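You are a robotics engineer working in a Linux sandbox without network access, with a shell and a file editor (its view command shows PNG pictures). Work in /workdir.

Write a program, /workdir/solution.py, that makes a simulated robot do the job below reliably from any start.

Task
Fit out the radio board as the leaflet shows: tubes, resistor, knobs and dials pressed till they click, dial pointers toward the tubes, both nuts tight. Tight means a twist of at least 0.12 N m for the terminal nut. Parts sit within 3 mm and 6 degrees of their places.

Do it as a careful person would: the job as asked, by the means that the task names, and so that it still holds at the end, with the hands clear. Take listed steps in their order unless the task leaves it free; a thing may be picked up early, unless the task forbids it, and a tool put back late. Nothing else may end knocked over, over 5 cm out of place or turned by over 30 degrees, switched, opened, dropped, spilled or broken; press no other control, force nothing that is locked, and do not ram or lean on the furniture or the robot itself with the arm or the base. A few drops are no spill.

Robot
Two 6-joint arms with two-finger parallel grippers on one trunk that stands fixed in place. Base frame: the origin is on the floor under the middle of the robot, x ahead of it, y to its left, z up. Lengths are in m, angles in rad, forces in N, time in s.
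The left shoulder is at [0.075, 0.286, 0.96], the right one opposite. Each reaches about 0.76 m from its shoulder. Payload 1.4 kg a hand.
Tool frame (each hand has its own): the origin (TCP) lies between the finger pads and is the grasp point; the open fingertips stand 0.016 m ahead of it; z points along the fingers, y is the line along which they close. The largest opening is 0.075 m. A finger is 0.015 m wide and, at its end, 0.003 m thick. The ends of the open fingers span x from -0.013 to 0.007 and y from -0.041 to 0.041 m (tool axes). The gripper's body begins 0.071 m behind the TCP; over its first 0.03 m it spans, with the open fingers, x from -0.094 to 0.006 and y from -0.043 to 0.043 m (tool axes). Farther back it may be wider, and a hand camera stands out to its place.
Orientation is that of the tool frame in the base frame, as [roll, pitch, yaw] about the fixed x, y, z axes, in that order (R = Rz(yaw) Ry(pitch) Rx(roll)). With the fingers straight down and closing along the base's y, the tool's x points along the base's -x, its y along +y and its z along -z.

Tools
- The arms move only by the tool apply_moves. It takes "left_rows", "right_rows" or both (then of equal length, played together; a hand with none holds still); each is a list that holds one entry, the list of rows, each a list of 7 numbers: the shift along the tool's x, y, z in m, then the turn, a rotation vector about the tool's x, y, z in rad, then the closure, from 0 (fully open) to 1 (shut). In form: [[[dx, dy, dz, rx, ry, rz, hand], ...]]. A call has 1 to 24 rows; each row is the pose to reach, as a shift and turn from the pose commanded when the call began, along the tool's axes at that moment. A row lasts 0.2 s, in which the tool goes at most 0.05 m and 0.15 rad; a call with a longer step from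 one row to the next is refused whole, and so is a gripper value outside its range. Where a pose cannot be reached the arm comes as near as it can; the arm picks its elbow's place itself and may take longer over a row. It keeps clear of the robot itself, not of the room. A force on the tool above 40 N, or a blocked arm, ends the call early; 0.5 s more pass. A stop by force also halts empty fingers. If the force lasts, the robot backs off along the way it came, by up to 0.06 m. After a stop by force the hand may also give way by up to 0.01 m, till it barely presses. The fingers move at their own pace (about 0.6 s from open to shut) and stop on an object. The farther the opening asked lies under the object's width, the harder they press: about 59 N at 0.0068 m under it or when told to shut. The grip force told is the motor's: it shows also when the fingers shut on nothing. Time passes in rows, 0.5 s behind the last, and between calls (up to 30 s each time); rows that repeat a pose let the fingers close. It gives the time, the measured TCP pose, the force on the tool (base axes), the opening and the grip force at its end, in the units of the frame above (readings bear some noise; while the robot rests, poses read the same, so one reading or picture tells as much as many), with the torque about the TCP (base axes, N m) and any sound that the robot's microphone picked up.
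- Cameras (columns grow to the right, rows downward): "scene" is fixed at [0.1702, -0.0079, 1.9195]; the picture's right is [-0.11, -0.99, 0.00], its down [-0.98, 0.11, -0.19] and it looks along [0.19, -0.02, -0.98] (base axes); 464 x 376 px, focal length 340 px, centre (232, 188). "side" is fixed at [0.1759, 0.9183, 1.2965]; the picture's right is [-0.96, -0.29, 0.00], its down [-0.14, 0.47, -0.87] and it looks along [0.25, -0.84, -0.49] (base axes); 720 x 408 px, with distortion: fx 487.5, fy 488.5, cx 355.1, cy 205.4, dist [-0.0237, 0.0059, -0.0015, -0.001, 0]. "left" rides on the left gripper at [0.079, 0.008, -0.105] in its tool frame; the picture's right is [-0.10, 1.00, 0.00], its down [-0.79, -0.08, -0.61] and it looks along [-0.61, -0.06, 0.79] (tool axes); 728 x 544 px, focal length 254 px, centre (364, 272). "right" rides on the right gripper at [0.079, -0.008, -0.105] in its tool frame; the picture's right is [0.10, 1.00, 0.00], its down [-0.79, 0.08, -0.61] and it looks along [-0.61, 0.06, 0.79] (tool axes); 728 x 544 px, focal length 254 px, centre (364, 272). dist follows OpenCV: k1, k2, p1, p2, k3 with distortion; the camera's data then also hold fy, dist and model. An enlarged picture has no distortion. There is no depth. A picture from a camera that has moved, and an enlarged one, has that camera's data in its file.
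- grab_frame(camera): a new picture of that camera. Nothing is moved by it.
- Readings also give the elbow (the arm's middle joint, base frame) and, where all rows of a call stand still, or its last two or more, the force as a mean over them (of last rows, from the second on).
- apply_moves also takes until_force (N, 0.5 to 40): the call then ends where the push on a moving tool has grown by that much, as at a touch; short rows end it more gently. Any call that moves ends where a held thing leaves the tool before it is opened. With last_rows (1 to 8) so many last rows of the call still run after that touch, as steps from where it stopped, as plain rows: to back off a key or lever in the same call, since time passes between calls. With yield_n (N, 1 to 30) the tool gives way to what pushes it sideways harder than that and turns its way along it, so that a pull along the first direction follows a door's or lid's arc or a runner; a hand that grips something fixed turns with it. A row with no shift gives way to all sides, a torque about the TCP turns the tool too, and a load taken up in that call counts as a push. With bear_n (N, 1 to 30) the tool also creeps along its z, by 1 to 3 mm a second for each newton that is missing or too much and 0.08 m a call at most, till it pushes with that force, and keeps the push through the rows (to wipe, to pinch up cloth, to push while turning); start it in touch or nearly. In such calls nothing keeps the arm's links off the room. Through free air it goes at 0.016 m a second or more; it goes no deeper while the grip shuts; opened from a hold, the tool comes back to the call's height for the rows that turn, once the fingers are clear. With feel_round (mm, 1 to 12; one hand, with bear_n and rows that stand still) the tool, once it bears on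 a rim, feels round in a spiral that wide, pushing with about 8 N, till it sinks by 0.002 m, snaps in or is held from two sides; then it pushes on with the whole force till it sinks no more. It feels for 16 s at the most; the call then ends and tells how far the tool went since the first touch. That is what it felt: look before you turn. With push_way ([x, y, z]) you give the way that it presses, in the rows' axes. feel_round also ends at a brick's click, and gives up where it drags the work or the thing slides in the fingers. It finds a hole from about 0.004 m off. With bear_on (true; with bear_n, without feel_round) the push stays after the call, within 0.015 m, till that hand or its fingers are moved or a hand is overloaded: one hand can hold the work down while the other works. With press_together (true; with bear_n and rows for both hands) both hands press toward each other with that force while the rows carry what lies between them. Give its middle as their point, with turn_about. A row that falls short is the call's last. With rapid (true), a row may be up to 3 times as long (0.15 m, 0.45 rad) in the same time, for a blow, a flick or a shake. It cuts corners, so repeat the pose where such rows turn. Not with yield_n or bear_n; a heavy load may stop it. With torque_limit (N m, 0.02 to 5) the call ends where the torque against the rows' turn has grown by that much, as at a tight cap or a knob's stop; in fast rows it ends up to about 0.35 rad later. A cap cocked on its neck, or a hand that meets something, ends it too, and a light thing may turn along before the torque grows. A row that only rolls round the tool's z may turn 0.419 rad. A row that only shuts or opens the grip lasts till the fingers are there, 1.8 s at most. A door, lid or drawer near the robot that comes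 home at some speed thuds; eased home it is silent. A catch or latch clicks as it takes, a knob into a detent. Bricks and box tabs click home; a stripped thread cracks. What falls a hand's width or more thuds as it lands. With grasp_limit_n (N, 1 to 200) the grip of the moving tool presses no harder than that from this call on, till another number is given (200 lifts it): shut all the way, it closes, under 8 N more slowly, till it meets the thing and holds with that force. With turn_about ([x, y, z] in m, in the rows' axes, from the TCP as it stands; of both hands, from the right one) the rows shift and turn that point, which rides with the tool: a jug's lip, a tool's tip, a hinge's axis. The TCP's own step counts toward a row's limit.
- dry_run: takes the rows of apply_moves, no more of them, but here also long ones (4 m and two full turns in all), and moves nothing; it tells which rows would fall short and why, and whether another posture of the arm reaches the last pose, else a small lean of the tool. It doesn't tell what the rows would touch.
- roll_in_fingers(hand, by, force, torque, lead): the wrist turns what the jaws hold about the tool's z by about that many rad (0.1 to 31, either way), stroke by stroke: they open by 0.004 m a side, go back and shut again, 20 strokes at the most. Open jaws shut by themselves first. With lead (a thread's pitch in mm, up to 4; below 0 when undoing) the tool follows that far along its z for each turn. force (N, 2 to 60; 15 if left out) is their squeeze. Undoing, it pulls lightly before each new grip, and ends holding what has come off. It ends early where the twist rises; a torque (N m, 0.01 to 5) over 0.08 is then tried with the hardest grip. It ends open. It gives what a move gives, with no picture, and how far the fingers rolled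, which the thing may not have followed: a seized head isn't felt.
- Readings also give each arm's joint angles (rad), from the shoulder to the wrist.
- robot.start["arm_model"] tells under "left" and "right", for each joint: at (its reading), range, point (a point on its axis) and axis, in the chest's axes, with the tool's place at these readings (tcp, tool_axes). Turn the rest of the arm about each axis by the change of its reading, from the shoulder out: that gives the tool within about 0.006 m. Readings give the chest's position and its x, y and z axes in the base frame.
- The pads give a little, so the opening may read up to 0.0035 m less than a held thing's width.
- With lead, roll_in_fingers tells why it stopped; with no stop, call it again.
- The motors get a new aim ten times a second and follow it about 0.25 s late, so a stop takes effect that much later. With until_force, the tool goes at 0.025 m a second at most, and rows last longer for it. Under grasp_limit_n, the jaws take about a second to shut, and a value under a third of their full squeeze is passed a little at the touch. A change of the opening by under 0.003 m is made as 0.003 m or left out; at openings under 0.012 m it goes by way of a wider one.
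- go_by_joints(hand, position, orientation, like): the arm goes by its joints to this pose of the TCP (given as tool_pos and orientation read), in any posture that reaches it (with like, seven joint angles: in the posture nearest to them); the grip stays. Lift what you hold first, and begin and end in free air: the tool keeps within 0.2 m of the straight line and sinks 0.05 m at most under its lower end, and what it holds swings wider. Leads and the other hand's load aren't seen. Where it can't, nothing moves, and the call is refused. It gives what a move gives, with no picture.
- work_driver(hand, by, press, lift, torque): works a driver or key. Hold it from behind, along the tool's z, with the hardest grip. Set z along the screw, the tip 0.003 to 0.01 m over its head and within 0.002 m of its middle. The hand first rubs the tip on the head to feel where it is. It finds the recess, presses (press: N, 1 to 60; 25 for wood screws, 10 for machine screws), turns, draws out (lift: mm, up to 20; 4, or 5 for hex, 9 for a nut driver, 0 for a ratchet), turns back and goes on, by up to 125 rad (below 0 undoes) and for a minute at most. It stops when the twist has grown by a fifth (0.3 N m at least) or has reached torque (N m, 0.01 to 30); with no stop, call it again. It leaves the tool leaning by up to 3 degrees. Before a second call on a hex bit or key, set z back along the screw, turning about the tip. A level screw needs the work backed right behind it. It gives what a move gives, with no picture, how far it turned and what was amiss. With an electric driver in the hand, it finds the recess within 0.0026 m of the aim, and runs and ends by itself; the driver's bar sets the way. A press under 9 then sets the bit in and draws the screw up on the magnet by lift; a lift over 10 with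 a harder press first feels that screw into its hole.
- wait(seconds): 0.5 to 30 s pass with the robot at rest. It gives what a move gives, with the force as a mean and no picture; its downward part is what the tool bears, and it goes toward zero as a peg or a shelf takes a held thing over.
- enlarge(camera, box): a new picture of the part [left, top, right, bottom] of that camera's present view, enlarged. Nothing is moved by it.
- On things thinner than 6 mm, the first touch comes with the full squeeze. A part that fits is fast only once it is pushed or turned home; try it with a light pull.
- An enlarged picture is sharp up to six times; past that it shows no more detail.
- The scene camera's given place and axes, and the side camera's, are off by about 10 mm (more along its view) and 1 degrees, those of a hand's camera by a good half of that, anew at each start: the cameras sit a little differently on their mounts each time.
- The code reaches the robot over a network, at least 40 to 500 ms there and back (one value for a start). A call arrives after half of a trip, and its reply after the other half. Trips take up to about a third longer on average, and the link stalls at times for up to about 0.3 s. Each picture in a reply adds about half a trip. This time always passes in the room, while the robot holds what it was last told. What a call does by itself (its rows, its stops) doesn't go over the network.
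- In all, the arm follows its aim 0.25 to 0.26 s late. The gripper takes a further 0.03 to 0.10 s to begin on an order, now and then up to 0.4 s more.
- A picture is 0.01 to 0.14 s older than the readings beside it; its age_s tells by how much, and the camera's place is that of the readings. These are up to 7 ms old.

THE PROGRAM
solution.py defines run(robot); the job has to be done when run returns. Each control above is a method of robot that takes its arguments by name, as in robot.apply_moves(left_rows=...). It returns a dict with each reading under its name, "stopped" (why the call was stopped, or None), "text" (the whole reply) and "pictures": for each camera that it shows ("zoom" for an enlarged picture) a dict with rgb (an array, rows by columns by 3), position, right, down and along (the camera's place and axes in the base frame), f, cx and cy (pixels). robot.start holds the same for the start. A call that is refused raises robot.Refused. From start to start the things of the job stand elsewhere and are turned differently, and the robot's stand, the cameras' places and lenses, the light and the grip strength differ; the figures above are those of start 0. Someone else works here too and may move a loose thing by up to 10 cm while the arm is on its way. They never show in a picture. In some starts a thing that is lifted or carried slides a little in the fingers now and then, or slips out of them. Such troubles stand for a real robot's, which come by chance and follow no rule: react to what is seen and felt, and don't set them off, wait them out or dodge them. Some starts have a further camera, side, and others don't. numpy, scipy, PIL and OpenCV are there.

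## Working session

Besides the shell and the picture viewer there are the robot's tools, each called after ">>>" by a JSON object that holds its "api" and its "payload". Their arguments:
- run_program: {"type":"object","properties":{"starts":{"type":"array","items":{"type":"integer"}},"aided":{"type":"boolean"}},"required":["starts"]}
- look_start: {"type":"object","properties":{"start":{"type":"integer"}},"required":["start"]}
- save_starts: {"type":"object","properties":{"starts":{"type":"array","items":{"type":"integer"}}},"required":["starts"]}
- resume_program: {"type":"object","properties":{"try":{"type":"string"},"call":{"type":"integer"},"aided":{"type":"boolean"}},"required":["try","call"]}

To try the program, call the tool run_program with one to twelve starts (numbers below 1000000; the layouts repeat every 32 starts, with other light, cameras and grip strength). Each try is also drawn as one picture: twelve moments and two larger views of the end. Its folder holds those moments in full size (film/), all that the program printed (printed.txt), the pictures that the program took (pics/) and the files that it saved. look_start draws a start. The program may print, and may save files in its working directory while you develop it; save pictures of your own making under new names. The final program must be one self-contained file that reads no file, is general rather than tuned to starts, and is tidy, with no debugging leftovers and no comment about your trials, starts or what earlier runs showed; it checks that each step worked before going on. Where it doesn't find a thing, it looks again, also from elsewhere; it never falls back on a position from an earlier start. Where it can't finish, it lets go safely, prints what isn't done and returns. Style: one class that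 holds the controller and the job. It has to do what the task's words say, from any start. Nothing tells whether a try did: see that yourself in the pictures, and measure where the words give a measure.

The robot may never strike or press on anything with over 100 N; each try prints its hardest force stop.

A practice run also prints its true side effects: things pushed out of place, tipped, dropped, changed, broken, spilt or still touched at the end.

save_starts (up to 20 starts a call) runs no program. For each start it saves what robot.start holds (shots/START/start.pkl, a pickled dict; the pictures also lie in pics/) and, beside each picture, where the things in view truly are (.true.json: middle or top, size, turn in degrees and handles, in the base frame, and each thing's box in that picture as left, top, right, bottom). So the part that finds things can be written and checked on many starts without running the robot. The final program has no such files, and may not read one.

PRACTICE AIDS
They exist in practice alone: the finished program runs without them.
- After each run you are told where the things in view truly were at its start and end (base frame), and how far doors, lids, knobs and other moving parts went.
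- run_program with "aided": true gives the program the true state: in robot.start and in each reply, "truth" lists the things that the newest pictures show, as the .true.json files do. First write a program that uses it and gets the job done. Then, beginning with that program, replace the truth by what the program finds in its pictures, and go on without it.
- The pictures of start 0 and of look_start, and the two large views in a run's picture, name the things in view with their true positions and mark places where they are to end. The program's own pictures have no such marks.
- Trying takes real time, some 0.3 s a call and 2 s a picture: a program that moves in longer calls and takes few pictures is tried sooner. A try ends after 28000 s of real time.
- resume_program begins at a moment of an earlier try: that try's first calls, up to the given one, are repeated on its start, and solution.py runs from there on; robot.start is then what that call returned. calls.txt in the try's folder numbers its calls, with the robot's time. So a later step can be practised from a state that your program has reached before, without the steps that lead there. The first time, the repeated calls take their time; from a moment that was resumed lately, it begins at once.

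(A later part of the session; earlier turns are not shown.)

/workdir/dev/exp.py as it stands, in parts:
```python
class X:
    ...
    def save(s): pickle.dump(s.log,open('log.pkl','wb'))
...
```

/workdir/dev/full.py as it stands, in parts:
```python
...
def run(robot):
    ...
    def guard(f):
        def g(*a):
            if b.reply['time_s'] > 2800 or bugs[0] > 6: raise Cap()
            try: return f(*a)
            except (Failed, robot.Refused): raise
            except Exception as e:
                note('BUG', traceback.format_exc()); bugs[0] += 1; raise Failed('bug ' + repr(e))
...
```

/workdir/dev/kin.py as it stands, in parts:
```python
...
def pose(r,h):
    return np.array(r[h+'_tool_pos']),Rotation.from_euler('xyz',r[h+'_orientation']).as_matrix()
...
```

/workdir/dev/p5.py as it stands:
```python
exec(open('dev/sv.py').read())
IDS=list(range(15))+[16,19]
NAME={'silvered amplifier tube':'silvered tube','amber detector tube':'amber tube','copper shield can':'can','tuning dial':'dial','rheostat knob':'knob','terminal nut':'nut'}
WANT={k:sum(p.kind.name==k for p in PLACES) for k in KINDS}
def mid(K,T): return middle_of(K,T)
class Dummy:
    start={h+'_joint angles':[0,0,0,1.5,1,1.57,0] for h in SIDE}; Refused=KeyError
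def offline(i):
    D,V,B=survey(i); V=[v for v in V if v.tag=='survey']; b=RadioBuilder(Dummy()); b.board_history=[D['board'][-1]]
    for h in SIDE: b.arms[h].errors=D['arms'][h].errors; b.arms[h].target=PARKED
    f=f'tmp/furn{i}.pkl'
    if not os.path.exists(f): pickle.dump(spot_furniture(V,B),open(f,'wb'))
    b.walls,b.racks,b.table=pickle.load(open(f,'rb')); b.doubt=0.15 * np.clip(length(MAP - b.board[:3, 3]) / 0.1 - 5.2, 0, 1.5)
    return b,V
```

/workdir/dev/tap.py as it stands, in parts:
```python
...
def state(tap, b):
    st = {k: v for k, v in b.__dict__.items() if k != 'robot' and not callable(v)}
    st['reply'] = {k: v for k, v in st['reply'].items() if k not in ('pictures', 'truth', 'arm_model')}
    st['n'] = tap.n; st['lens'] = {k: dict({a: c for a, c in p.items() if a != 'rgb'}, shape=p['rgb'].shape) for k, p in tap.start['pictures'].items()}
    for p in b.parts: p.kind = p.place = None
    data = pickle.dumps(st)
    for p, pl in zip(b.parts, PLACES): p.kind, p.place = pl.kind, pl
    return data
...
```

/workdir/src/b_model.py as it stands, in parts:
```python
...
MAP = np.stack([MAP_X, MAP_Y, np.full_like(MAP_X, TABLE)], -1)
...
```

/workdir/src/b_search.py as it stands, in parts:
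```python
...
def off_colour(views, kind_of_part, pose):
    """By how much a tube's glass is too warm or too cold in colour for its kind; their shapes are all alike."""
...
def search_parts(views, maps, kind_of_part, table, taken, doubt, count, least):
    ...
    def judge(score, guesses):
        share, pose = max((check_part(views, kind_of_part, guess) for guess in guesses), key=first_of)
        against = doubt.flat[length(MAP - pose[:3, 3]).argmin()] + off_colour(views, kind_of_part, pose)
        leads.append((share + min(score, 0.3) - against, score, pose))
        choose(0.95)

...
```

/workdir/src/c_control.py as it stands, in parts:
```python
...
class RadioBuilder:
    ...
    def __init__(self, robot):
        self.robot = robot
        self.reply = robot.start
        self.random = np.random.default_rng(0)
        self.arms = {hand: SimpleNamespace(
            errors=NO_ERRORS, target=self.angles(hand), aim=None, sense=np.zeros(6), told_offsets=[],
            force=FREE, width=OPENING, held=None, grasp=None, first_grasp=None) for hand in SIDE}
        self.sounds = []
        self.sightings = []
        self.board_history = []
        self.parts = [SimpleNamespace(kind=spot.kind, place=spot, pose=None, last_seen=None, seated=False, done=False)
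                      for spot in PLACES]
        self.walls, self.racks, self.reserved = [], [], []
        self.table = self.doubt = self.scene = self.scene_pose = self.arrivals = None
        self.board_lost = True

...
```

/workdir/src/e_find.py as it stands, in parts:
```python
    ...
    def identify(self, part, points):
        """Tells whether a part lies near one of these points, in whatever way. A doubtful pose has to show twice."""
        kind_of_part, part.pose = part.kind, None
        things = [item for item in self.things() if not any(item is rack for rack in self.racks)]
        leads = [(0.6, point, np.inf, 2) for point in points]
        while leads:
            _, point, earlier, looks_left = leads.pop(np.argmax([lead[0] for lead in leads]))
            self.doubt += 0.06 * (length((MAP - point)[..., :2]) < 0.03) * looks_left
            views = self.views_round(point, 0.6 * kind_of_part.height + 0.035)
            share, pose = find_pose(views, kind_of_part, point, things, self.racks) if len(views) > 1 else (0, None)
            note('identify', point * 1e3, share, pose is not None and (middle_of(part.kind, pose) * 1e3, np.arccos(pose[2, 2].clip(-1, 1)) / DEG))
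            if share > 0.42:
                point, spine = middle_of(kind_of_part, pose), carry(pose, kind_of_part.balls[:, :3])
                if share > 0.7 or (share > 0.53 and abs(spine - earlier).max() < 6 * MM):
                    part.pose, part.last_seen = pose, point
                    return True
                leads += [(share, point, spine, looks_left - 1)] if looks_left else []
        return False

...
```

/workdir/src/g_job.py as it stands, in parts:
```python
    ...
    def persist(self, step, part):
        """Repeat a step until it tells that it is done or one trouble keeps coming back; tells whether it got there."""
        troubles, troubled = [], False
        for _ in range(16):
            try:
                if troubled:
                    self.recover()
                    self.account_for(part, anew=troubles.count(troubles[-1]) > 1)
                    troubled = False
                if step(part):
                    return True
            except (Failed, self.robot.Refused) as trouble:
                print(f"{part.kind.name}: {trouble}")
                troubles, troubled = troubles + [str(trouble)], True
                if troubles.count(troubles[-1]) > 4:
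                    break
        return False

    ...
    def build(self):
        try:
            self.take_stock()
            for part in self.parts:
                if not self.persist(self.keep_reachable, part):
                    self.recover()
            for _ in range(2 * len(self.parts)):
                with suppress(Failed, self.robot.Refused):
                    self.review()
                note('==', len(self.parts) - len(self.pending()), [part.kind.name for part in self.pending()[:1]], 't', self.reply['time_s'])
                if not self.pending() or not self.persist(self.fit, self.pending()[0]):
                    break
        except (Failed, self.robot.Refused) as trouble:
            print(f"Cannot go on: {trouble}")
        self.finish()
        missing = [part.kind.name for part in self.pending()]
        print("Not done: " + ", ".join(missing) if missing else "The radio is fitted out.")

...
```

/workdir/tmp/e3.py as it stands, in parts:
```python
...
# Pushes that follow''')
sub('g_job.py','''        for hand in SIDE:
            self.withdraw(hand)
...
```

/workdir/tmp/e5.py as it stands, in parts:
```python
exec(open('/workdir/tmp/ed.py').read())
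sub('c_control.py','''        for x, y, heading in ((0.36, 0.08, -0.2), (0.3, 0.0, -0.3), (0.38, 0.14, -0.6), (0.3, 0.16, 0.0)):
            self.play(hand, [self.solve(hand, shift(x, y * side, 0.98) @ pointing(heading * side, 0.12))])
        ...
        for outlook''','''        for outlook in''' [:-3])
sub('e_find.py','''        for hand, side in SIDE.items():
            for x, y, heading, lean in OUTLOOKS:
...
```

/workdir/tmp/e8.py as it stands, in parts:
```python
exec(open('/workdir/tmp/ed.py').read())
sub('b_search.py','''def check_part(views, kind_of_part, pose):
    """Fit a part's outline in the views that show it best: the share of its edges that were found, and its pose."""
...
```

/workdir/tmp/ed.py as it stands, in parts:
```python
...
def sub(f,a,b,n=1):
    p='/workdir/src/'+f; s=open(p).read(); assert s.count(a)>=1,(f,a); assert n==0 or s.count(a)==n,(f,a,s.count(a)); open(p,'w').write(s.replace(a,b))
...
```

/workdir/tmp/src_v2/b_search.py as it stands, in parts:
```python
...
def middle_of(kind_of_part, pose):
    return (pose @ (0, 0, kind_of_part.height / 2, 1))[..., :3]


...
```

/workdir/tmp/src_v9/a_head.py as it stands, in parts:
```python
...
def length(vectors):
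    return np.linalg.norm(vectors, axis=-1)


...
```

```bash
cd /workdir && cat > tmp/e9.py <<'E'
exec(open('/workdir/tmp/ed.py').read())
sub('b_search.py','''        against = doubt.flat[length(MAP - pose[:3, 3]).argmin()] + off_colour(views, kind_of_part, pose)
''','''        against = doubt.flat[length(MAP - middle_of(kind_of_part, pose)).argmin()] + off_colour(views, kind_of_part, pose)
''')
sub('e_find.py','(length((MAP - point)[..., :2]) < 0.03) * looks_left','(length((MAP - point)[..., :2]) < 0.035) * looks_left')
sub('c_control.py','''        self.random = np.random.default_rng(0)
''','''        self.random = np.random.default_rng(0)
        # A search that comes up empty or a fit that has no solution raises ValueError.
        self.mishaps = Failed, robot.Refused, ValueError
''')
sub('g_job.py','except (Failed, self.robot.Refused) as trouble','except self.mishaps as trouble',3)
sub('g_job.py','with suppress(Failed, self.robot.Refused):','with suppress(*self.mishaps):')
E
python tmp/e9.py; sed -i 's/> 2800 or bugs/> 3600 or bugs/' dev/full.py; ./mk.sh full && cat dev/s1.py | head -80
```

```text
exec(open('dev/p5.py').read())
class Sim(RadioBuilder):
    def angles(s,h): return s.arms[h].target if hasattr(s,'arms') and h in s.arms else PARKED
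    def play(s,h,path,force=FREE):
        a=s.arms[h]; path=np.array(path); assert not np.isnan(path).any(); a.target=path[-1]
        s.reply=dict(s.reply); s.reply[h+'_width']=a.width; s.reply[h+'_gripper_force']=0; s.reply[h+'_wrist_force']=0
    def ease_in(s,h,pose,on): s.arms[h].target=s.line(h,pose,pose)[-1]; s.line(h,pose,on)
    def grip(s,h,w):
        s.arms[h].width=w; r=w or jaws(s.cur.kind,0); s.reply[h+'_width']=r; return r
    def look(s,h,points=None,box=None): return SimpleNamespace(hand=h,angles=s.arms[h].target,pose=s.camera(h))
    def hide_hand(s,v): return v
    def locate(s,p):
        if p.pose is None:
            T=s.left; t=np.arccos(T[2,2].clip(-1,1)); t=max(x for x in p.kind.tilts[:,0] if x<t+1e-3); pl=shift(*mid(p.kind,T)[:2],TABLE)@turn(Z,np.arctan2(T[1,2],T[0,2]))
            p.pose=pl@laid(p.kind,t)@turn(Z,1.0)
        s.cur=p; v=s.view_of(corners_of(p.kind,p.pose,.02),(24 if p.kind.extras else 55)*DEG,(.16,.4),[]); r=v.pose[:3,3]-mid(p.kind,p.pose); note('view',v.hand,length(r),np.arcsin(unit(r)[2])/DEG)
    def watch_table(s,p=None):
        if p: p.pose=s.left if getattr(s,'keep',None) is None else s.keep
    def inspect(s): s.keep=s.cur.pose
    def overview(s): pass
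    def refit(s,v,k,pose): return SimpleNamespace(pose=pose,share=1)
    def see_held(s,h,around=None): s.reply[h+'_width']=jaws(s.arms[h].held.kind,0)
    def measure(s,h,seat):
        T=invert(s.board)@s.tool(h)@invert(s.arms[h].grasp); return shift(z=-min((T-seat)[2,3],.02))@T if s.leaning else T
    leaning=False
    def leave(s,h,p): s.left=p.pose; super().leave(h,p)
    def see_pins(s,h):
        q=s.posture_to_show(h); s.travel(h,q); note('show',q)
    def bear(s,h,f,steps=3): s.leaning=f[2]<0
    def press(s,h): return True
    def see_seated(s,p,h=None,e=0): return shift(),p.pose
    def tighten(s,part):
        h,G=s.plan_strokes(part); part.pose=s.board@part.place.seat; s.grip(h,jaws(part.kind,.004)); s.travel(h,s.solve(h,shift(z=LIFT)@part.pose@G[len(G)//2])); part.pose=shift(z=-THREAD)@part.pose; s.arms[h].target=s.solve(h,shift(z=LIFT)@part.pose@G[-3]); len(G)<14 and print('   strokes',h,len(G),describe(part.pose@G[len(G)//2]))
    def drag(s,p,*k): a=mid(p.kind,p.pose); super().drag(p,*k); print('   drag',p.kind.name,a[:2],'->',mid(p.kind,p.pose)[:2],[n for n in NOTES if n.startswith('drag')][-1])
    def set_down(s,h,st=None): p=s.arms[h].held; a=mid(p.kind,s.tool(h)@invert(s.arms[h].grasp)); super().set_down(h,st); print('   down',p.kind.name,h,a[:2],'->',mid(p.kind,s.left)[:2],[n for n in NOTES if n.startswith('down')][-1])
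def sim(i):
    D=load(f'01[23]_start{i}'); b=Sim(Dummy()); b.board_lost=False; b.board_history=[D['board'][-1]]; b.reply={h+k:0 for h in SIDE for k in ('_width','_gripper_force')}
    for h in SIDE: b.arms[h].errors=D['arms'][h].errors; b.arms[h].target=PARKED
    b.walls,b.racks,b.table=pickle.load(open(f'tmp/furn{i}.pkl','rb'))
    for p,T in zip(b.parts,pickle.load(open(f'tmp/res{i}.pkl','rb'))):
        m=mid(p.kind,T); flip=shift(*m)@turn(Z,np.pi)@shift(*-m)@T
        if i==3 and is_upright(T) and 'tube' in p.kind.name: T=shift(.457,.335,TABLE+.005) if m[0]>.3 else shift(.197,.309,TABLE)@p.kind.rests[0]
        if i==4 and p.kind.name=='red coil': T=flip
        if i==8 and m[0]>.68 and 'silv' in p.kind.name: T=shift(.019,.011)@flip
        p.pose=T; p.last_seen=m
    return b
if __name__=='__main__':
  for i in map(int,sys.argv[1:]):
    t0=time.time(); b=sim(i); NOTES.clear(); print('START',i,b.board_history[-1])
    if os.environ.get('FLIP'):
        for k,p in enumerate(b.parts):
            if p.kind.name in('can','nut','knob','dial') or k==6: p.pose=shift(*mid(p.kind,p.pose)[:2],TABLE)@turn(Z,k)@laid(p.kind,p.kind.tilts[2 if k%2==0 else 1,0])
    for p in b.parts: b.persist(b.keep_reachable,p)
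    for k,p in enumerate(b.parts):
        note('==',k,p.kind.name); n=[0]
        def step(p):
            n[0]+=1
            return True if n[0]>5 else b.fit(p)
        b.persist(step,p)
        if not p.seated:
            print('   FAILED',k,p.kind.name,p.last_seen[:2],p.pose[:3,2] if p.pose is not None else None); p.pose=b.board@p.place.seat; p.done=True
            for a in b.arms.values(): a.held=None; a.target=PARKED
    open(f'tmp/notes{i}.txt','w').write('\n'.join(NOTES)); print('   time',round(time.time()-t0),flush=True)
```

```bash
cd /workdir && (OMP_NUM_THREADS=1 timeout 500 python dev/s1.py 0 2 4 8 13 > tmp/o1 2>&1 &  OMP_NUM_THREADS=1 timeout 500 python dev/s1.py 1 3 5 11 16 > tmp/o2 2>&1; wait); cat tmp/o1 tmp/o2 | grep -v "^   down" | cut -c1-170
```

```text
START 0 [ 0.43 -0.05 -1.57]
   time 28
START 2 [ 0.46 -0.06 -1.58]
   drag silvered tube [0.73 0.23] -> [0.69 0.25] drag 9.78 left lean 57 to -10 cam 0 tilt 57 [-46.4 25.5 0.0]
   time 34
START 4 [ 0.46  0.05 -1.39]
   drag nut [ 0.79 -0.28] -> [ 0.75 -0.29] drag 15.45 right lean 65 to 11 cam 0 tilt -65 [-44.8 -3.8 0.0]
   drag nut [ 0.75 -0.29] -> [ 0.65 -0.28] drag 8.31 right lean 51 to 1 cam 0 tilt -51 [-97.2 2.4 0.0]
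   time 36
START 8 [ 0.5   0.05 -1.56]
   drag silvered tube [0.78 0.45] -> [0.69 0.42] drag 12.49 left lean 68 to 21 cam 0 tilt -68 [-88.7 -27.2 0.0]
   time 36
START 13 [ 0.54  0.03 -1.54]
   drag silvered tube [0.79 0.39] -> [0.72 0.35] drag 12.46 left lean 64 to 18 cam 0 tilt -64 [-61.8 -39.7 0.0]
   drag nut [ 0.76 -0.4 ] -> [ 0.71 -0.37] drag 12.43 right lean 55 to -30 cam 0 tilt 55 [-58.1 25.4 0.0]
   drag nut [ 0.43 -0.46] -> [ 0.38 -0.4 ] drag 5.40 right lean 59 to -49 cam 0 tilt -59 [-56.5 53.5 0.0]
   time 51
START 1 [ 0.48 -0.02 -1.61]
   drag dial [ 0.74 -0.48] -> [ 0.68 -0.4 ] drag 12.39 right lean 62 to -34 cam 0 tilt -62 [-54.9 74.3 0.0]
   time 33
START 3 [ 0.39  0.02 -1.56]
   time 32
START 5 [ 0.31 -0.05  1.7 ]
   time 28
START 11 [ 0.36 -0.03  1.57]
   drag resistor [ 0.21 -0.19] -> [ 0.27 -0.27] drag 6.04 right lean 50 to 156 cam 0 tilt -50 [55.7 -79.2 0.0]
   time 43
START 16 [ 0.31  0.01 -1.6 ]
   strokes left 12 lean 34 to -84 cam 34 tilt 0
   strokes left 12 lean 17 to -122 cam -17 tilt 0
   drag knob [ 0.37 -0.49] -> [ 0.38 -0.39] drag 3.28 right lean 39 to -97 cam 0 tilt -39 [9.1 97.5 0.0]
   time 44
```

>>> {"api": "run_program", "payload": {"starts": [20,21,22,23,24,25]}}

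```text
start 20: the program ran to its end; ended at 143 s after 72 calls; force stops 0; side effects: none; picture: runs/035_start20/film.png
truly, at the start (base frame, m): radio board middle [0.379, 0.035, 0.762], turned -90.0 degrees; green coil middle [0.339, -0.445, 0.768], turned 87.0 degrees; red coil middle [0.399, -0.246, 0.768], turned -135.0 degrees; blue coil middle [0.646, -0.277, 0.768], turned 93.0 degrees; copper shield can middle [0.461, 0.566, 0.773], turned -132.0 degrees; copper shield can middle [0.259, 0.354, 0.773], turned -149.0 degrees; silvered amplifier tube middle [0.564, 0.257, 0.758], turned -14.0 degrees; silvered amplifier tube middle [0.263, 0.472, 0.758], turned 92.0 degrees; silvered amplifier tube middle [0.546, -0.051, 0.758], turned 145.0 degrees; amber detector tube middle [0.562, 0.14, 0.758], turned -55.0 degrees; silvered amplifier tube middle [0.358, 0.408, 0.758], turned -7.0 degrees; tuning dial middle [0.225, -0.389, 0.752], turned -36.0 degrees; tuning dial middle [0.425, -0.414, 0.752], turned 25.0 degrees; rheostat knob middle [0.238, -0.072, 0.75], turned 142.0 degrees; rheostat knob middle [0.231, -0.145, 0.75], turned 35.0 degrees; terminal nut middle [0.222, 0.033, 0.746], turned 128.0 degrees
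truly, at the end (base frame, m): radio board middle [0.379, 0.035, 0.762], turned -90.0 degrees; green coil middle [0.339, -0.445, 0.768], turned 87.0 degrees; red coil middle [0.399, -0.246, 0.768], turned -135.0 degrees; blue coil middle [0.646, -0.277, 0.768], turned 93.0 degrees; copper shield can middle [0.461, 0.566, 0.773], turned -132.0 degrees; copper shield can middle [0.259, 0.354, 0.773], turned -149.0 degrees; silvered amplifier tube middle [0.564, 0.257, 0.758], turned -14.0 degrees; silvered amplifier tube middle [0.263, 0.472, 0.758], turned 92.0 degrees; silvered amplifier tube middle [0.546, -0.051, 0.758], turned 145.0 degrees; amber detector tube middle [0.562, 0.14, 0.758], turned -55.0 degrees; silvered amplifier tube middle [0.358, 0.408, 0.758], turned -7.0 degrees; tuning dial middle [0.225, -0.389, 0.752], turned -36.0 degrees; tuning dial middle [0.425, -0.414, 0.752], turned 25.0 degrees; rheostat knob middle [0.238, -0.072, 0.75], turned 142.0 degrees; rheostat knob middle [0.231, -0.145, 0.75], turned 35.0 degrees; terminal nut middle [0.222, 0.033, 0.746], turned 128.0 degrees
not done [0, 1, 2, 3, 4, 5, 6, 7, 8, 9, 10, 11, 12, 13, 14, 15, 16] troubles -1 bugs 2

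start 21: the program ran to its end; ended at 128 s after 70 calls; force stops 0; side effects: none; picture: runs/035_start21/film.png
truly, at the start (base frame, m): radio board middle [0.626, 0.022, 0.762], turned 93.0 degrees; green coil middle [0.64, -0.206, 0.755], turned 160.0 degrees; red coil middle [0.455, -0.058, 0.768], turned 11.0 degrees; blue coil middle [0.704, -0.242, 0.768], turned -165.0 degrees; copper shield can middle [0.476, 0.119, 0.773], turned 91.0 degrees; copper shield can middle [0.469, 0.198, 0.773], turned -4.0 degrees; silvered amplifier tube middle [0.392, 0.176, 0.758], turned -18.0 degrees; silvered amplifier tube middle [0.788, 0.275, 0.758], turned 12.0 degrees; silvered amplifier tube middle [0.498, 0.28, 0.758], turned -72.0 degrees; amber detector tube middle [0.381, 0.289, 0.758], turned -152.0 degrees; silvered amplifier tube middle [0.467, 0.353, 0.758], turned 135.0 degrees; tuning dial middle [0.454, -0.163, 0.752], turned -162.0 degrees; tuning dial middle [0.523, -0.272, 0.752], turned -16.0 degrees; rheostat knob middle [0.402, 0.086, 0.75], turned 111.0 degrees; rheostat knob middle [0.371, -0.238, 0.75], turned -162.0 degrees; terminal nut middle [0.421, -0.41, 0.746], turned 75.0 degrees
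truly, at the end (base frame, m): radio board middle [0.626, 0.022, 0.762], turned 93.0 degrees; green coil middle [0.64, -0.206, 0.755], turned 160.0 degrees; red coil middle [0.455, -0.058, 0.768], turned 11.0 degrees; blue coil middle [0.704, -0.242, 0.768], turned -165.0 degrees; copper shield can middle [0.476, 0.119, 0.773], turned 91.0 degrees; copper shield can middle [0.469, 0.198, 0.773], turned -4.0 degrees; silvered amplifier tube middle [0.392, 0.176, 0.758], turned -18.0 degrees; silvered amplifier tube middle [0.788, 0.275, 0.758], turned 12.0 degrees; silvered amplifier tube middle [0.498, 0.28, 0.758], turned -72.0 degrees; amber detector tube middle [0.381, 0.289, 0.758], turned -152.0 degrees; silvered amplifier tube middle [0.467, 0.353, 0.758], turned 135.0 degrees; tuning dial middle [0.454, -0.163, 0.752], turned -162.0 degrees; tuning dial middle [0.523, -0.272, 0.752], turned -16.0 degrees; rheostat knob middle [0.402, 0.086, 0.75], turned 111.0 degrees; rheostat knob middle [0.371, -0.238, 0.75], turned -162.0 degrees; terminal nut middle [0.421, -0.41, 0.746], turned 75.0 degrees
not done [0, 1, 2, 3, 4, 5, 6, 7, 8, 9, 10, 11, 12, 13, 14, 15, 16] troubles -1 bugs 2

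start 22: the program ran to its end; ended at 153 s after 70 calls; force stops 0; side effects: none; picture: runs/035_start22/film.png
truly, at the start (base frame, m): radio board middle [0.546, -0.059, 0.762], turned 88.0 degrees; green coil middle [0.655, -0.526, 0.768], turned 110.0 degrees; red coil middle [0.772, -0.371, 0.768], turned 32.0 degrees; blue coil middle [0.499, -0.531, 0.768], turned 51.0 degrees; copper shield can middle [0.444, 0.19, 0.773], turned -93.0 degrees; copper shield can middle [0.424, 0.36, 0.773], turned 89.0 degrees; silvered amplifier tube middle [0.709, 0.203, 0.758], turned -152.0 degrees; silvered amplifier tube middle [0.699, 0.377, 0.758], turned -163.0 degrees; silvered amplifier tube middle [0.324, 0.361, 0.758], turned 43.0 degrees; amber detector tube middle [0.333, 0.136, 0.758], turned -45.0 degrees; silvered amplifier tube middle [0.438, 0.253, 0.758], turned -116.0 degrees; tuning dial middle [0.516, -0.331, 0.752], turned 56.0 degrees; tuning dial middle [0.368, -0.483, 0.752], turned -27.0 degrees; rheostat knob middle [0.489, -0.407, 0.75], turned 125.0 degrees; rheostat knob middle [0.686, -0.342, 0.75], turned 116.0 degrees; terminal nut middle [0.412, -0.349, 0.746], turned -96.0 degrees
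truly, at the end (base frame, m): radio board middle [0.546, -0.059, 0.762], turned 88.0 degrees; green coil middle [0.655, -0.526, 0.768], turned 110.0 degrees; red coil middle [0.772, -0.371, 0.768], turned 32.0 degrees; blue coil middle [0.499, -0.531, 0.768], turned 51.0 degrees; copper shield can middle [0.444, 0.19, 0.773], turned -93.0 degrees; copper shield can middle [0.424, 0.36, 0.773], turned 89.0 degrees; silvered amplifier tube middle [0.709, 0.203, 0.758], turned -152.0 degrees; silvered amplifier tube middle [0.699, 0.377, 0.758], turned -163.0 degrees; silvered amplifier tube middle [0.324, 0.361, 0.758], turned 43.0 degrees; amber detector tube middle [0.333, 0.136, 0.758], turned -45.0 degrees; silvered amplifier tube middle [0.438, 0.253, 0.758], turned -116.0 degrees; tuning dial middle [0.516, -0.331, 0.752], turned 56.0 degrees; tuning dial middle [0.368, -0.483, 0.752], turned -27.0 degrees; rheostat knob middle [0.489, -0.407, 0.75], turned 125.0 degrees; rheostat knob middle [0.686, -0.342, 0.75], turned 116.0 degrees; terminal nut middle [0.412, -0.349, 0.746], turned -96.0 degrees
not done [0, 1, 2, 3, 4, 5, 6, 7, 8, 9, 10, 11, 12, 13, 14, 15, 16] troubles -1 bugs 2

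start 23: the program ran to its end; ended at 140 s after 71 calls; force stops 0; side effects: none; picture: runs/035_start23/film.png
truly, at the start (base frame, m): radio board middle [0.39, -0.032, 0.762], turned 1.0 degrees; green coil middle [0.482, -0.48, 0.768], turned 66.0 degrees; red coil middle [0.356, -0.262, 0.768], turned -99.0 degrees; blue coil middle [0.4, -0.388, 0.768], turned -131.0 degrees; copper shield can middle [0.316, 0.326, 0.773], turned 51.0 degrees; copper shield can middle [0.265, 0.432, 0.773], turned 166.0 degrees; silvered amplifier tube middle [0.467, 0.165, 0.758], turned 83.0 degrees; silvered amplifier tube middle [0.569, 0.267, 0.758], turned 111.0 degrees; silvered amplifier tube middle [0.233, 0.192, 0.758], turned -22.0 degrees; amber detector tube middle [0.353, 0.183, 0.758], turned 107.0 degrees; silvered amplifier tube middle [0.57, 0.186, 0.758], turned 16.0 degrees; tuning dial middle [0.317, -0.387, 0.752], turned -26.0 degrees; tuning dial middle [0.68, -0.362, 0.752], turned 33.0 degrees; rheostat knob middle [0.358, -0.183, 0.75], turned 19.0 degrees; rheostat knob middle [0.227, -0.409, 0.75], turned -5.0 degrees; terminal nut middle [0.375, -0.452, 0.746], turned 71.0 degrees
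truly, at the end (base frame, m): radio board middle [0.39, -0.032, 0.762], turned 1.0 degrees; green coil middle [0.482, -0.48, 0.768], turned 66.0 degrees; red coil middle [0.356, -0.262, 0.768], turned -99.0 degrees; blue coil middle [0.4, -0.388, 0.768], turned -131.0 degrees; copper shield can middle [0.316, 0.326, 0.773], turned 51.0 degrees; copper shield can middle [0.265, 0.432, 0.773], turned 166.0 degrees; silvered amplifier tube middle [0.467, 0.165, 0.758], turned 83.0 degrees; silvered amplifier tube middle [0.569, 0.267, 0.758], turned 111.0 degrees; silvered amplifier tube middle [0.233, 0.192, 0.758], turned -22.0 degrees; amber detector tube middle [0.353, 0.183, 0.758], turned 107.0 degrees; silvered amplifier tube middle [0.57, 0.186, 0.758], turned 16.0 degrees; tuning dial middle [0.317, -0.387, 0.752], turned -26.0 degrees; tuning dial middle [0.68, -0.362, 0.752], turned 33.0 degrees; rheostat knob middle [0.358, -0.183, 0.75], turned 19.0 degrees; rheostat knob middle [0.227, -0.409, 0.75], turned -5.0 degrees; terminal nut middle [0.375, -0.452, 0.746], turned 71.0 degrees
not done [0, 1, 2, 3, 4, 5, 6, 7, 8, 9, 10, 11, 12, 13, 14, 15, 16] troubles -1 bugs 2

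start 24: the program ran to its end; ended at 157 s after 73 calls; force stops 0; side effects: none; picture: runs/035_start24/film.png
truly, at the start (base frame, m): radio board middle [0.347, -0.059, 0.762], turned -89.0 degrees; green coil middle [0.512, -0.525, 0.768], turned 143.0 degrees; red coil middle [0.369, -0.342, 0.768], turned 158.0 degrees; blue coil middle [0.393, -0.507, 0.768], turned -10.0 degrees; copper shield can middle [0.242, 0.232, 0.773], turned -142.0 degrees; copper shield can middle [0.289, 0.413, 0.773], turned -5.0 degrees; silvered amplifier tube middle [0.643, 0.231, 0.758], turned 29.0 degrees; silvered amplifier tube middle [0.33, 0.212, 0.758], turned 157.0 degrees; silvered amplifier tube middle [0.487, 0.466, 0.758], turned 14.0 degrees; amber detector tube middle [0.527, 0.133, 0.758], turned 112.0 degrees; silvered amplifier tube middle [0.632, 0.35, 0.758], turned -30.0 degrees; tuning dial middle [0.357, -0.44, 0.752], turned 74.0 degrees; tuning dial middle [0.642, -0.46, 0.752], turned -154.0 degrees; rheostat knob middle [0.537, -0.118, 0.75], turned 27.0 degrees; rheostat knob middle [0.288, -0.431, 0.75], turned -145.0 degrees; terminal nut middle [0.573, -0.315, 0.746], turned -52.0 degrees
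truly, at the end (base frame, m): radio board middle [0.347, -0.059, 0.762], turned -89.0 degrees; green coil middle [0.512, -0.525, 0.768], turned 143.0 degrees; red coil middle [0.369, -0.342, 0.768], turned 158.0 degrees; blue coil middle [0.393, -0.507, 0.768], turned -10.0 degrees; copper shield can middle [0.242, 0.232, 0.773], turned -142.0 degrees; copper shield can middle [0.289, 0.413, 0.773], turned -5.0 degrees; silvered amplifier tube middle [0.643, 0.231, 0.758], turned 29.0 degrees; silvered amplifier tube middle [0.33, 0.212, 0.758], turned 157.0 degrees; silvered amplifier tube middle [0.487, 0.466, 0.758], turned 14.0 degrees; amber detector tube middle [0.527, 0.133, 0.758], turned 112.0 degrees; silvered amplifier tube middle [0.632, 0.35, 0.758], turned -30.0 degrees; tuning dial middle [0.357, -0.44, 0.752], turned 74.0 degrees; tuning dial middle [0.642, -0.46, 0.752], turned -154.0 degrees; rheostat knob middle [0.537, -0.118, 0.75], turned 27.0 degrees; rheostat knob middle [0.288, -0.431, 0.75], turned -145.0 degrees; terminal nut middle [0.573, -0.315, 0.746], turned -52.0 degrees
not done [0, 1, 2, 3, 4, 5, 6, 7, 8, 9, 10, 11, 12, 13, 14, 15, 16] troubles -1 bugs 2

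start 25: the program ran to its end; ended at 179 s after 70 calls; force stops 0; side effects: none; picture: runs/035_start25/film.png
truly, at the start (base frame, m): radio board middle [0.491, -0.039, 0.762], turned -90.0 degrees; green coil middle [0.339, -0.428, 0.768], turned -3.0 degrees; red coil middle [0.654, -0.31, 0.768], turned 164.0 degrees; blue coil middle [0.47, -0.355, 0.768], turned 16.0 degrees; copper shield can middle [0.328, 0.115, 0.773], turned -62.0 degrees; copper shield can middle [0.361, 0.204, 0.773], turned -70.0 degrees; silvered amplifier tube middle [0.79, 0.214, 0.758], turned -100.0 degrees; silvered amplifier tube middle [0.693, 0.161, 0.758], turned 123.0 degrees; silvered amplifier tube middle [0.405, 0.374, 0.758], turned 29.0 degrees; amber detector tube middle [0.712, 0.38, 0.758], turned -45.0 degrees; silvered amplifier tube middle [0.676, 0.07, 0.758], turned 29.0 degrees; tuning dial middle [0.419, -0.284, 0.752], turned -84.0 degrees; tuning dial middle [0.477, -0.453, 0.752], turned -112.0 degrees; rheostat knob middle [0.672, -0.478, 0.75], turned -175.0 degrees; rheostat knob middle [0.57, -0.516, 0.75], turned 1.0 degrees; terminal nut middle [0.514, -0.526, 0.746], turned 11.0 degrees
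truly, at the end (base frame, m): radio board middle [0.491, -0.039, 0.762], turned -90.0 degrees; green coil middle [0.339, -0.428, 0.768], turned -3.0 degrees; red coil middle [0.654, -0.31, 0.768], turned 164.0 degrees; blue coil middle [0.47, -0.355, 0.768], turned 16.0 degrees; copper shield can middle [0.328, 0.115, 0.773], turned -62.0 degrees; copper shield can middle [0.361, 0.204, 0.773], turned -70.0 degrees; silvered amplifier tube middle [0.79, 0.214, 0.758], turned -100.0 degrees; silvered amplifier tube middle [0.693, 0.161, 0.758], turned 123.0 degrees; silvered amplifier tube middle [0.405, 0.374, 0.758], turned 29.0 degrees; amber detector tube middle [0.712, 0.38, 0.758], turned -45.0 degrees; silvered amplifier tube middle [0.676, 0.07, 0.758], turned 29.0 degrees; tuning dial middle [0.419, -0.284, 0.752], turned -84.0 degrees; tuning dial middle [0.477, -0.453, 0.752], turned -112.0 degrees; rheostat knob middle [0.672, -0.478, 0.75], turned -175.0 degrees; rheostat knob middle [0.57, -0.516, 0.75], turned 1.0 degrees; terminal nut middle [0.514, -0.526, 0.746], turned 11.0 degrees
not done [0, 1, 2, 3, 4, 5, 6, 7, 8, 9, 10, 11, 12, 13, 14, 15, 16] troubles -1 bugs 2
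```

```bash
cd /workdir && grep -A22 BUG runs/035_start20/notes.txt | head -60
```

```text
72 BUG Traceback (most recent call last):
  File "solution.py", line 2404, in g
    try: return f(*a)
                ~^^^^
  File "solution.py", line 2411, in reviewed
    if all(a.held is None for a in b.arms.values()): checkpoint(tap, b)
                                                     ~~~~~~~~~~^^^^^^^^
  File "solution.py", line 2379, in checkpoint
    open(f'ck_{tap.n}.pkl', 'wb').write(state(tap, b))
                                        ~~~~~^^^^^^^^
  File "solution.py", line 2375, in state
    data = pickle.dumps(st)
_pickle.PicklingError: Can't pickle <class '<run_path>.Failed'>: import of module '<run_path>' failed

72 BUG Traceback (most recent call last):
  File "solution.py", line 2417, in run
    try: b.build()
         ~~~~~~~^^
  File "solution.py", line 2318, in build
    note('==', len(self.parts) - len(self.pending()), [part.kind.name for part in self.pending()[:1]], 't', self.reply['time_s'])
                                                       ^^^^^^^^^^^^^^
AttributeError: 'NoneType' object has no attribute 'name'
```

```bash
cd /workdir && sed -i "s/if k != 'robot' and not callable(v)/if k not in ('robot', 'mishaps') and not callable(v)/" dev/tap.py && cat dev/p5.py | head -30; for k in 20 21 22 23 24 25; do echo == $k; grep -v "^ \|^$\|BUG\|Error" runs/035_start$k/notes.txt | awk '/sight/{printf "%s%s ", substr($3,1,1), $4; next} {print}' | cut -c1-260; done; python - <<'E'
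from PIL import Image
import numpy as np
ims=[np.array(Image.open(f'/workdir/runs/035_start{k}/pics/'+sorted(f for f in __import__('os').listdir(f'/workdir/runs/035_start{k}/pics') if f.endswith('scene.png'))[-1]).convert('RGB')) for k in range(20,26)]
Image.fromarray(np.vstack([np.hstack(ims[:3]),np.hstack(ims[3:])])).save('/workdir/tmp/m.png')
E
```

```text
exec(open('dev/sv.py').read())
IDS=list(range(15))+[16,19]
NAME={'silvered amplifier tube':'silvered tube','amber detector tube':'amber tube','copper shield can':'can','tuning dial':'dial','rheostat knob':'knob','terminal nut':'nut'}
WANT={k:sum(p.kind.name==k for p in PLACES) for k in KINDS}
def mid(K,T): return middle_of(K,T)
class Dummy:
    start={h+'_joint angles':[0,0,0,1.5,1,1.57,0] for h in SIDE}; Refused=KeyError
def offline(i):
    D,V,B=survey(i); V=[v for v in V if v.tag=='survey']; b=RadioBuilder(Dummy()); b.board_history=[D['board'][-1]]
    for h in SIDE: b.arms[h].errors=D['arms'][h].errors; b.arms[h].target=PARKED
    f=f'tmp/furn{i}.pkl'
    if not os.path.exists(f): pickle.dump(spot_furniture(V,B),open(f,'wb'))
    b.walls,b.racks,b.table=pickle.load(open(f,'rb')); b.doubt=0.15 * np.clip(length(MAP - b.board[:3, 3]) / 0.1 - 5.2, 0, 1.5)
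    return b,V
== 20
l(0.76 l(0.75 l(0.75 l(0.79 l(0.80 l(0.75 l(0.80 r(0.72 r(0.74 r(0.73 r(0.77 r(0.72 r(0.77 r(0.71 41 scene (0.76 [5.8 -24.7 7.1 -1.3 -0.1 -0.3])
70 found green coil ([343.9 -446.0 768.1])
70 found red coil ([404.2 -243.7 768.1])
70 found blue coil ([652.6 -275.2 768.1])
70 found amber tube ([563.2 146.9 758.1])
70 found can ([457.9 573.3 772.5] [257.2 357.5 772.6])
70 found dial ([430.5 -412.9 752.1] [229.0 -389.3 752.0])
70 found silvered tube ([550.3 -46.4 758.2] [563.7 262.8 758.0] [355.5 411.5 758.1] [260.9 475.5 758.0])
70 found knob ([240.4 -68.8 749.7] [233.9 -142.8 749.7])
70 found nut ([223.3 34.1 746.5] [671.6 -411.8 746.5])
70 found resistor ([350.9 -301.2 745.0])
== 21
lNone l(0.74 l(0.71 l(0.71 l(0.72 l(0.71 l(0.71 l(0.71 rNone r(0.81 r(0.76 r(0.76 r(0.76 r(0.76 r(0.76 r(0.76 39 scene (0.67 [-34.2 0.0 8.0 0.1 1.8 0.2])
68 found green coil ([640.3 -211.8 754.9])
68 found red coil ([455.1 -59.3 768.0])
68 found blue coil ([704.5 -247.9 768.0])
68 found amber tube ([380.3 289.8 758.1])
68 found can ([478.2 118.2 772.6] [469.0 198.2 772.7])
68 found dial ([453.6 -164.9 752.0] [522.9 -277.3 752.0])
68 found silvered tube ([497.9 281.9 757.9] [391.1 175.3 758.0] [468.6 355.2 758.1] [786.9 275.0 758.1])
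68 found knob ([399.8 85.3 749.7] [370.6 -241.0 749.8])
68 found nut ([419.6 -415.8 746.5] [731.3 -358.3 746.5])
68 found resistor ([593.4 -515.5 745.0])
== 22
l(0.76 l(0.78 l(0.77 l(0.79 l(0.77 l(0.76 l(0.78 r(0.70 r(0.68 r(0.75 r(0.70 r(0.70 r(0.70 r(0.72 39 scene (0.81 [-15.7 6.0 -10.7 -0.1 0.5 -0.1])
68 found green coil ([656.3 -521.2 768.0])
68 found red coil ([771.8 -366.1 768.0])
68 found blue coil ([499.1 -527.4 768.1])
68 found amber tube ([322.9 139.1 758.1])
68 found can ([435.5 195.2 772.7] [415.0 366.3 772.6])
68 found dial ([514.1 -326.9 751.9] [367.0 -482.0 751.9])
68 found silvered tube ([428.5 259.4 758.0] [312.9 364.8 758.0] [701.0 212.1 758.0] [690.4 386.1 758.0])
68 found knob ([487.9 -403.3 749.8] [684.9 -335.6 749.8])
68 found nut ([395.4 -284.0 746.5] [409.8 -346.3 746.5])
68 found resistor ([530.2 -469.7 745.0])
== 23
l(0.77 l(0.77 l(0.75 l(0.74 l(0.74 l(0.73 l(0.74 r(0.79 r(0.76 r(0.76 r(0.74 r(0.73 r(0.75 r(0.80 40 scene (0.77 [-10.0 12.7 4.6 -0.4 0.5 -0.8])
69 found green coil ([475.7 -478.0 768.0])
69 found red coil ([348.1 -260.8 768.1])
69 found blue coil ([394.0 -387.7 768.1])
69 found amber tube ([343.1 184.1 757.9])
69 found can ([303.3 326.4 772.6] [251.5 431.9 772.6])
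69 found dial ([673.2 -358.9 752.0] [309.6 -385.7 752.0])
69 found silvered tube ([457.3 166.3 758.0] [220.6 191.1 757.9] [560.7 190.2 758.0] [560.0 270.8 758.0])
69 found knob ([348.9 -181.9 749.7] [219.8 -408.4 749.7])
69 found nut ([562.6 -177.6 746.5] [367.6 -451.2 746.5])
69 found resistor ([255.6 -475.2 745.0])
== 24
l(0.74 l(0.77 l(0.73 l(0.74 l(0.76 l(0.73 l(0.75 r(0.81 r(0.79 r(0.77 r(0.77 r(0.74 r(0.80 r(0.79 42 scene (0.79 [13.1 -8.1 -3.2 0.3 -0.0 -0.7])
71 found green coil ([521.2 -524.4 768.0])
71 found red coil ([376.6 -340.1 768.0])
71 found blue coil ([402.4 -506.6 768.1])
71 found amber tube ([535.8 136.6 758.2])
71 found can ([248.1 233.4 772.7] [293.4 415.7 772.6])
71 found dial ([364.8 -439.4 752.0] [651.7 -458.7 751.9])
71 found silvered tube ([334.4 215.5 758.1] [493.4 468.7 758.1] [651.4 233.9 758.0] [640.0 354.5 758.1])
71 found knob ([545.7 -116.2 749.8] [295.9 -429.5 749.8])
71 found nut ([583.0 -312.9 746.5] [310.2 -301.6 746.5])
71 found resistor ([297.5 -386.2 745.0])
== 25
l(0.72 l(0.78 l(0.78 l(0.73 l(0.75 l(0.74 l(0.73 r(0.72 r(0.76 r(0.74 r(0.78 r(0.77 r(0.75 r(0.78 39 scene (0.81 [-4.8 14.3 -7.2 0.1 0.7 -1.0])
68 found green coil ([327.9 -429.7 768.0])
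68 found red coil ([647.4 -314.5 768.0])
68 found blue coil ([461.8 -357.6 768.0])
68 found amber tube ([706.5 379.9 758.1])
68 found can ([353.5 204.6 772.7] [319.2 114.3 772.7])
68 found dial ([409.2 -286.0 751.9] [467.2 -454.4 752.0])
68 found silvered tube ([687.1 162.6 758.1] [669.5 69.7 758.1] [784.0 215.8 758.1] [398.4 374.5 758.1])
68 found knob ([560.5 -519.1 749.7] [664.6 -481.7 749.8])
68 found nut ([504.9 -529.8 746.5] [346.0 -254.7 746.5])
68 found resistor ([325.4 -170.2 745.0])
```

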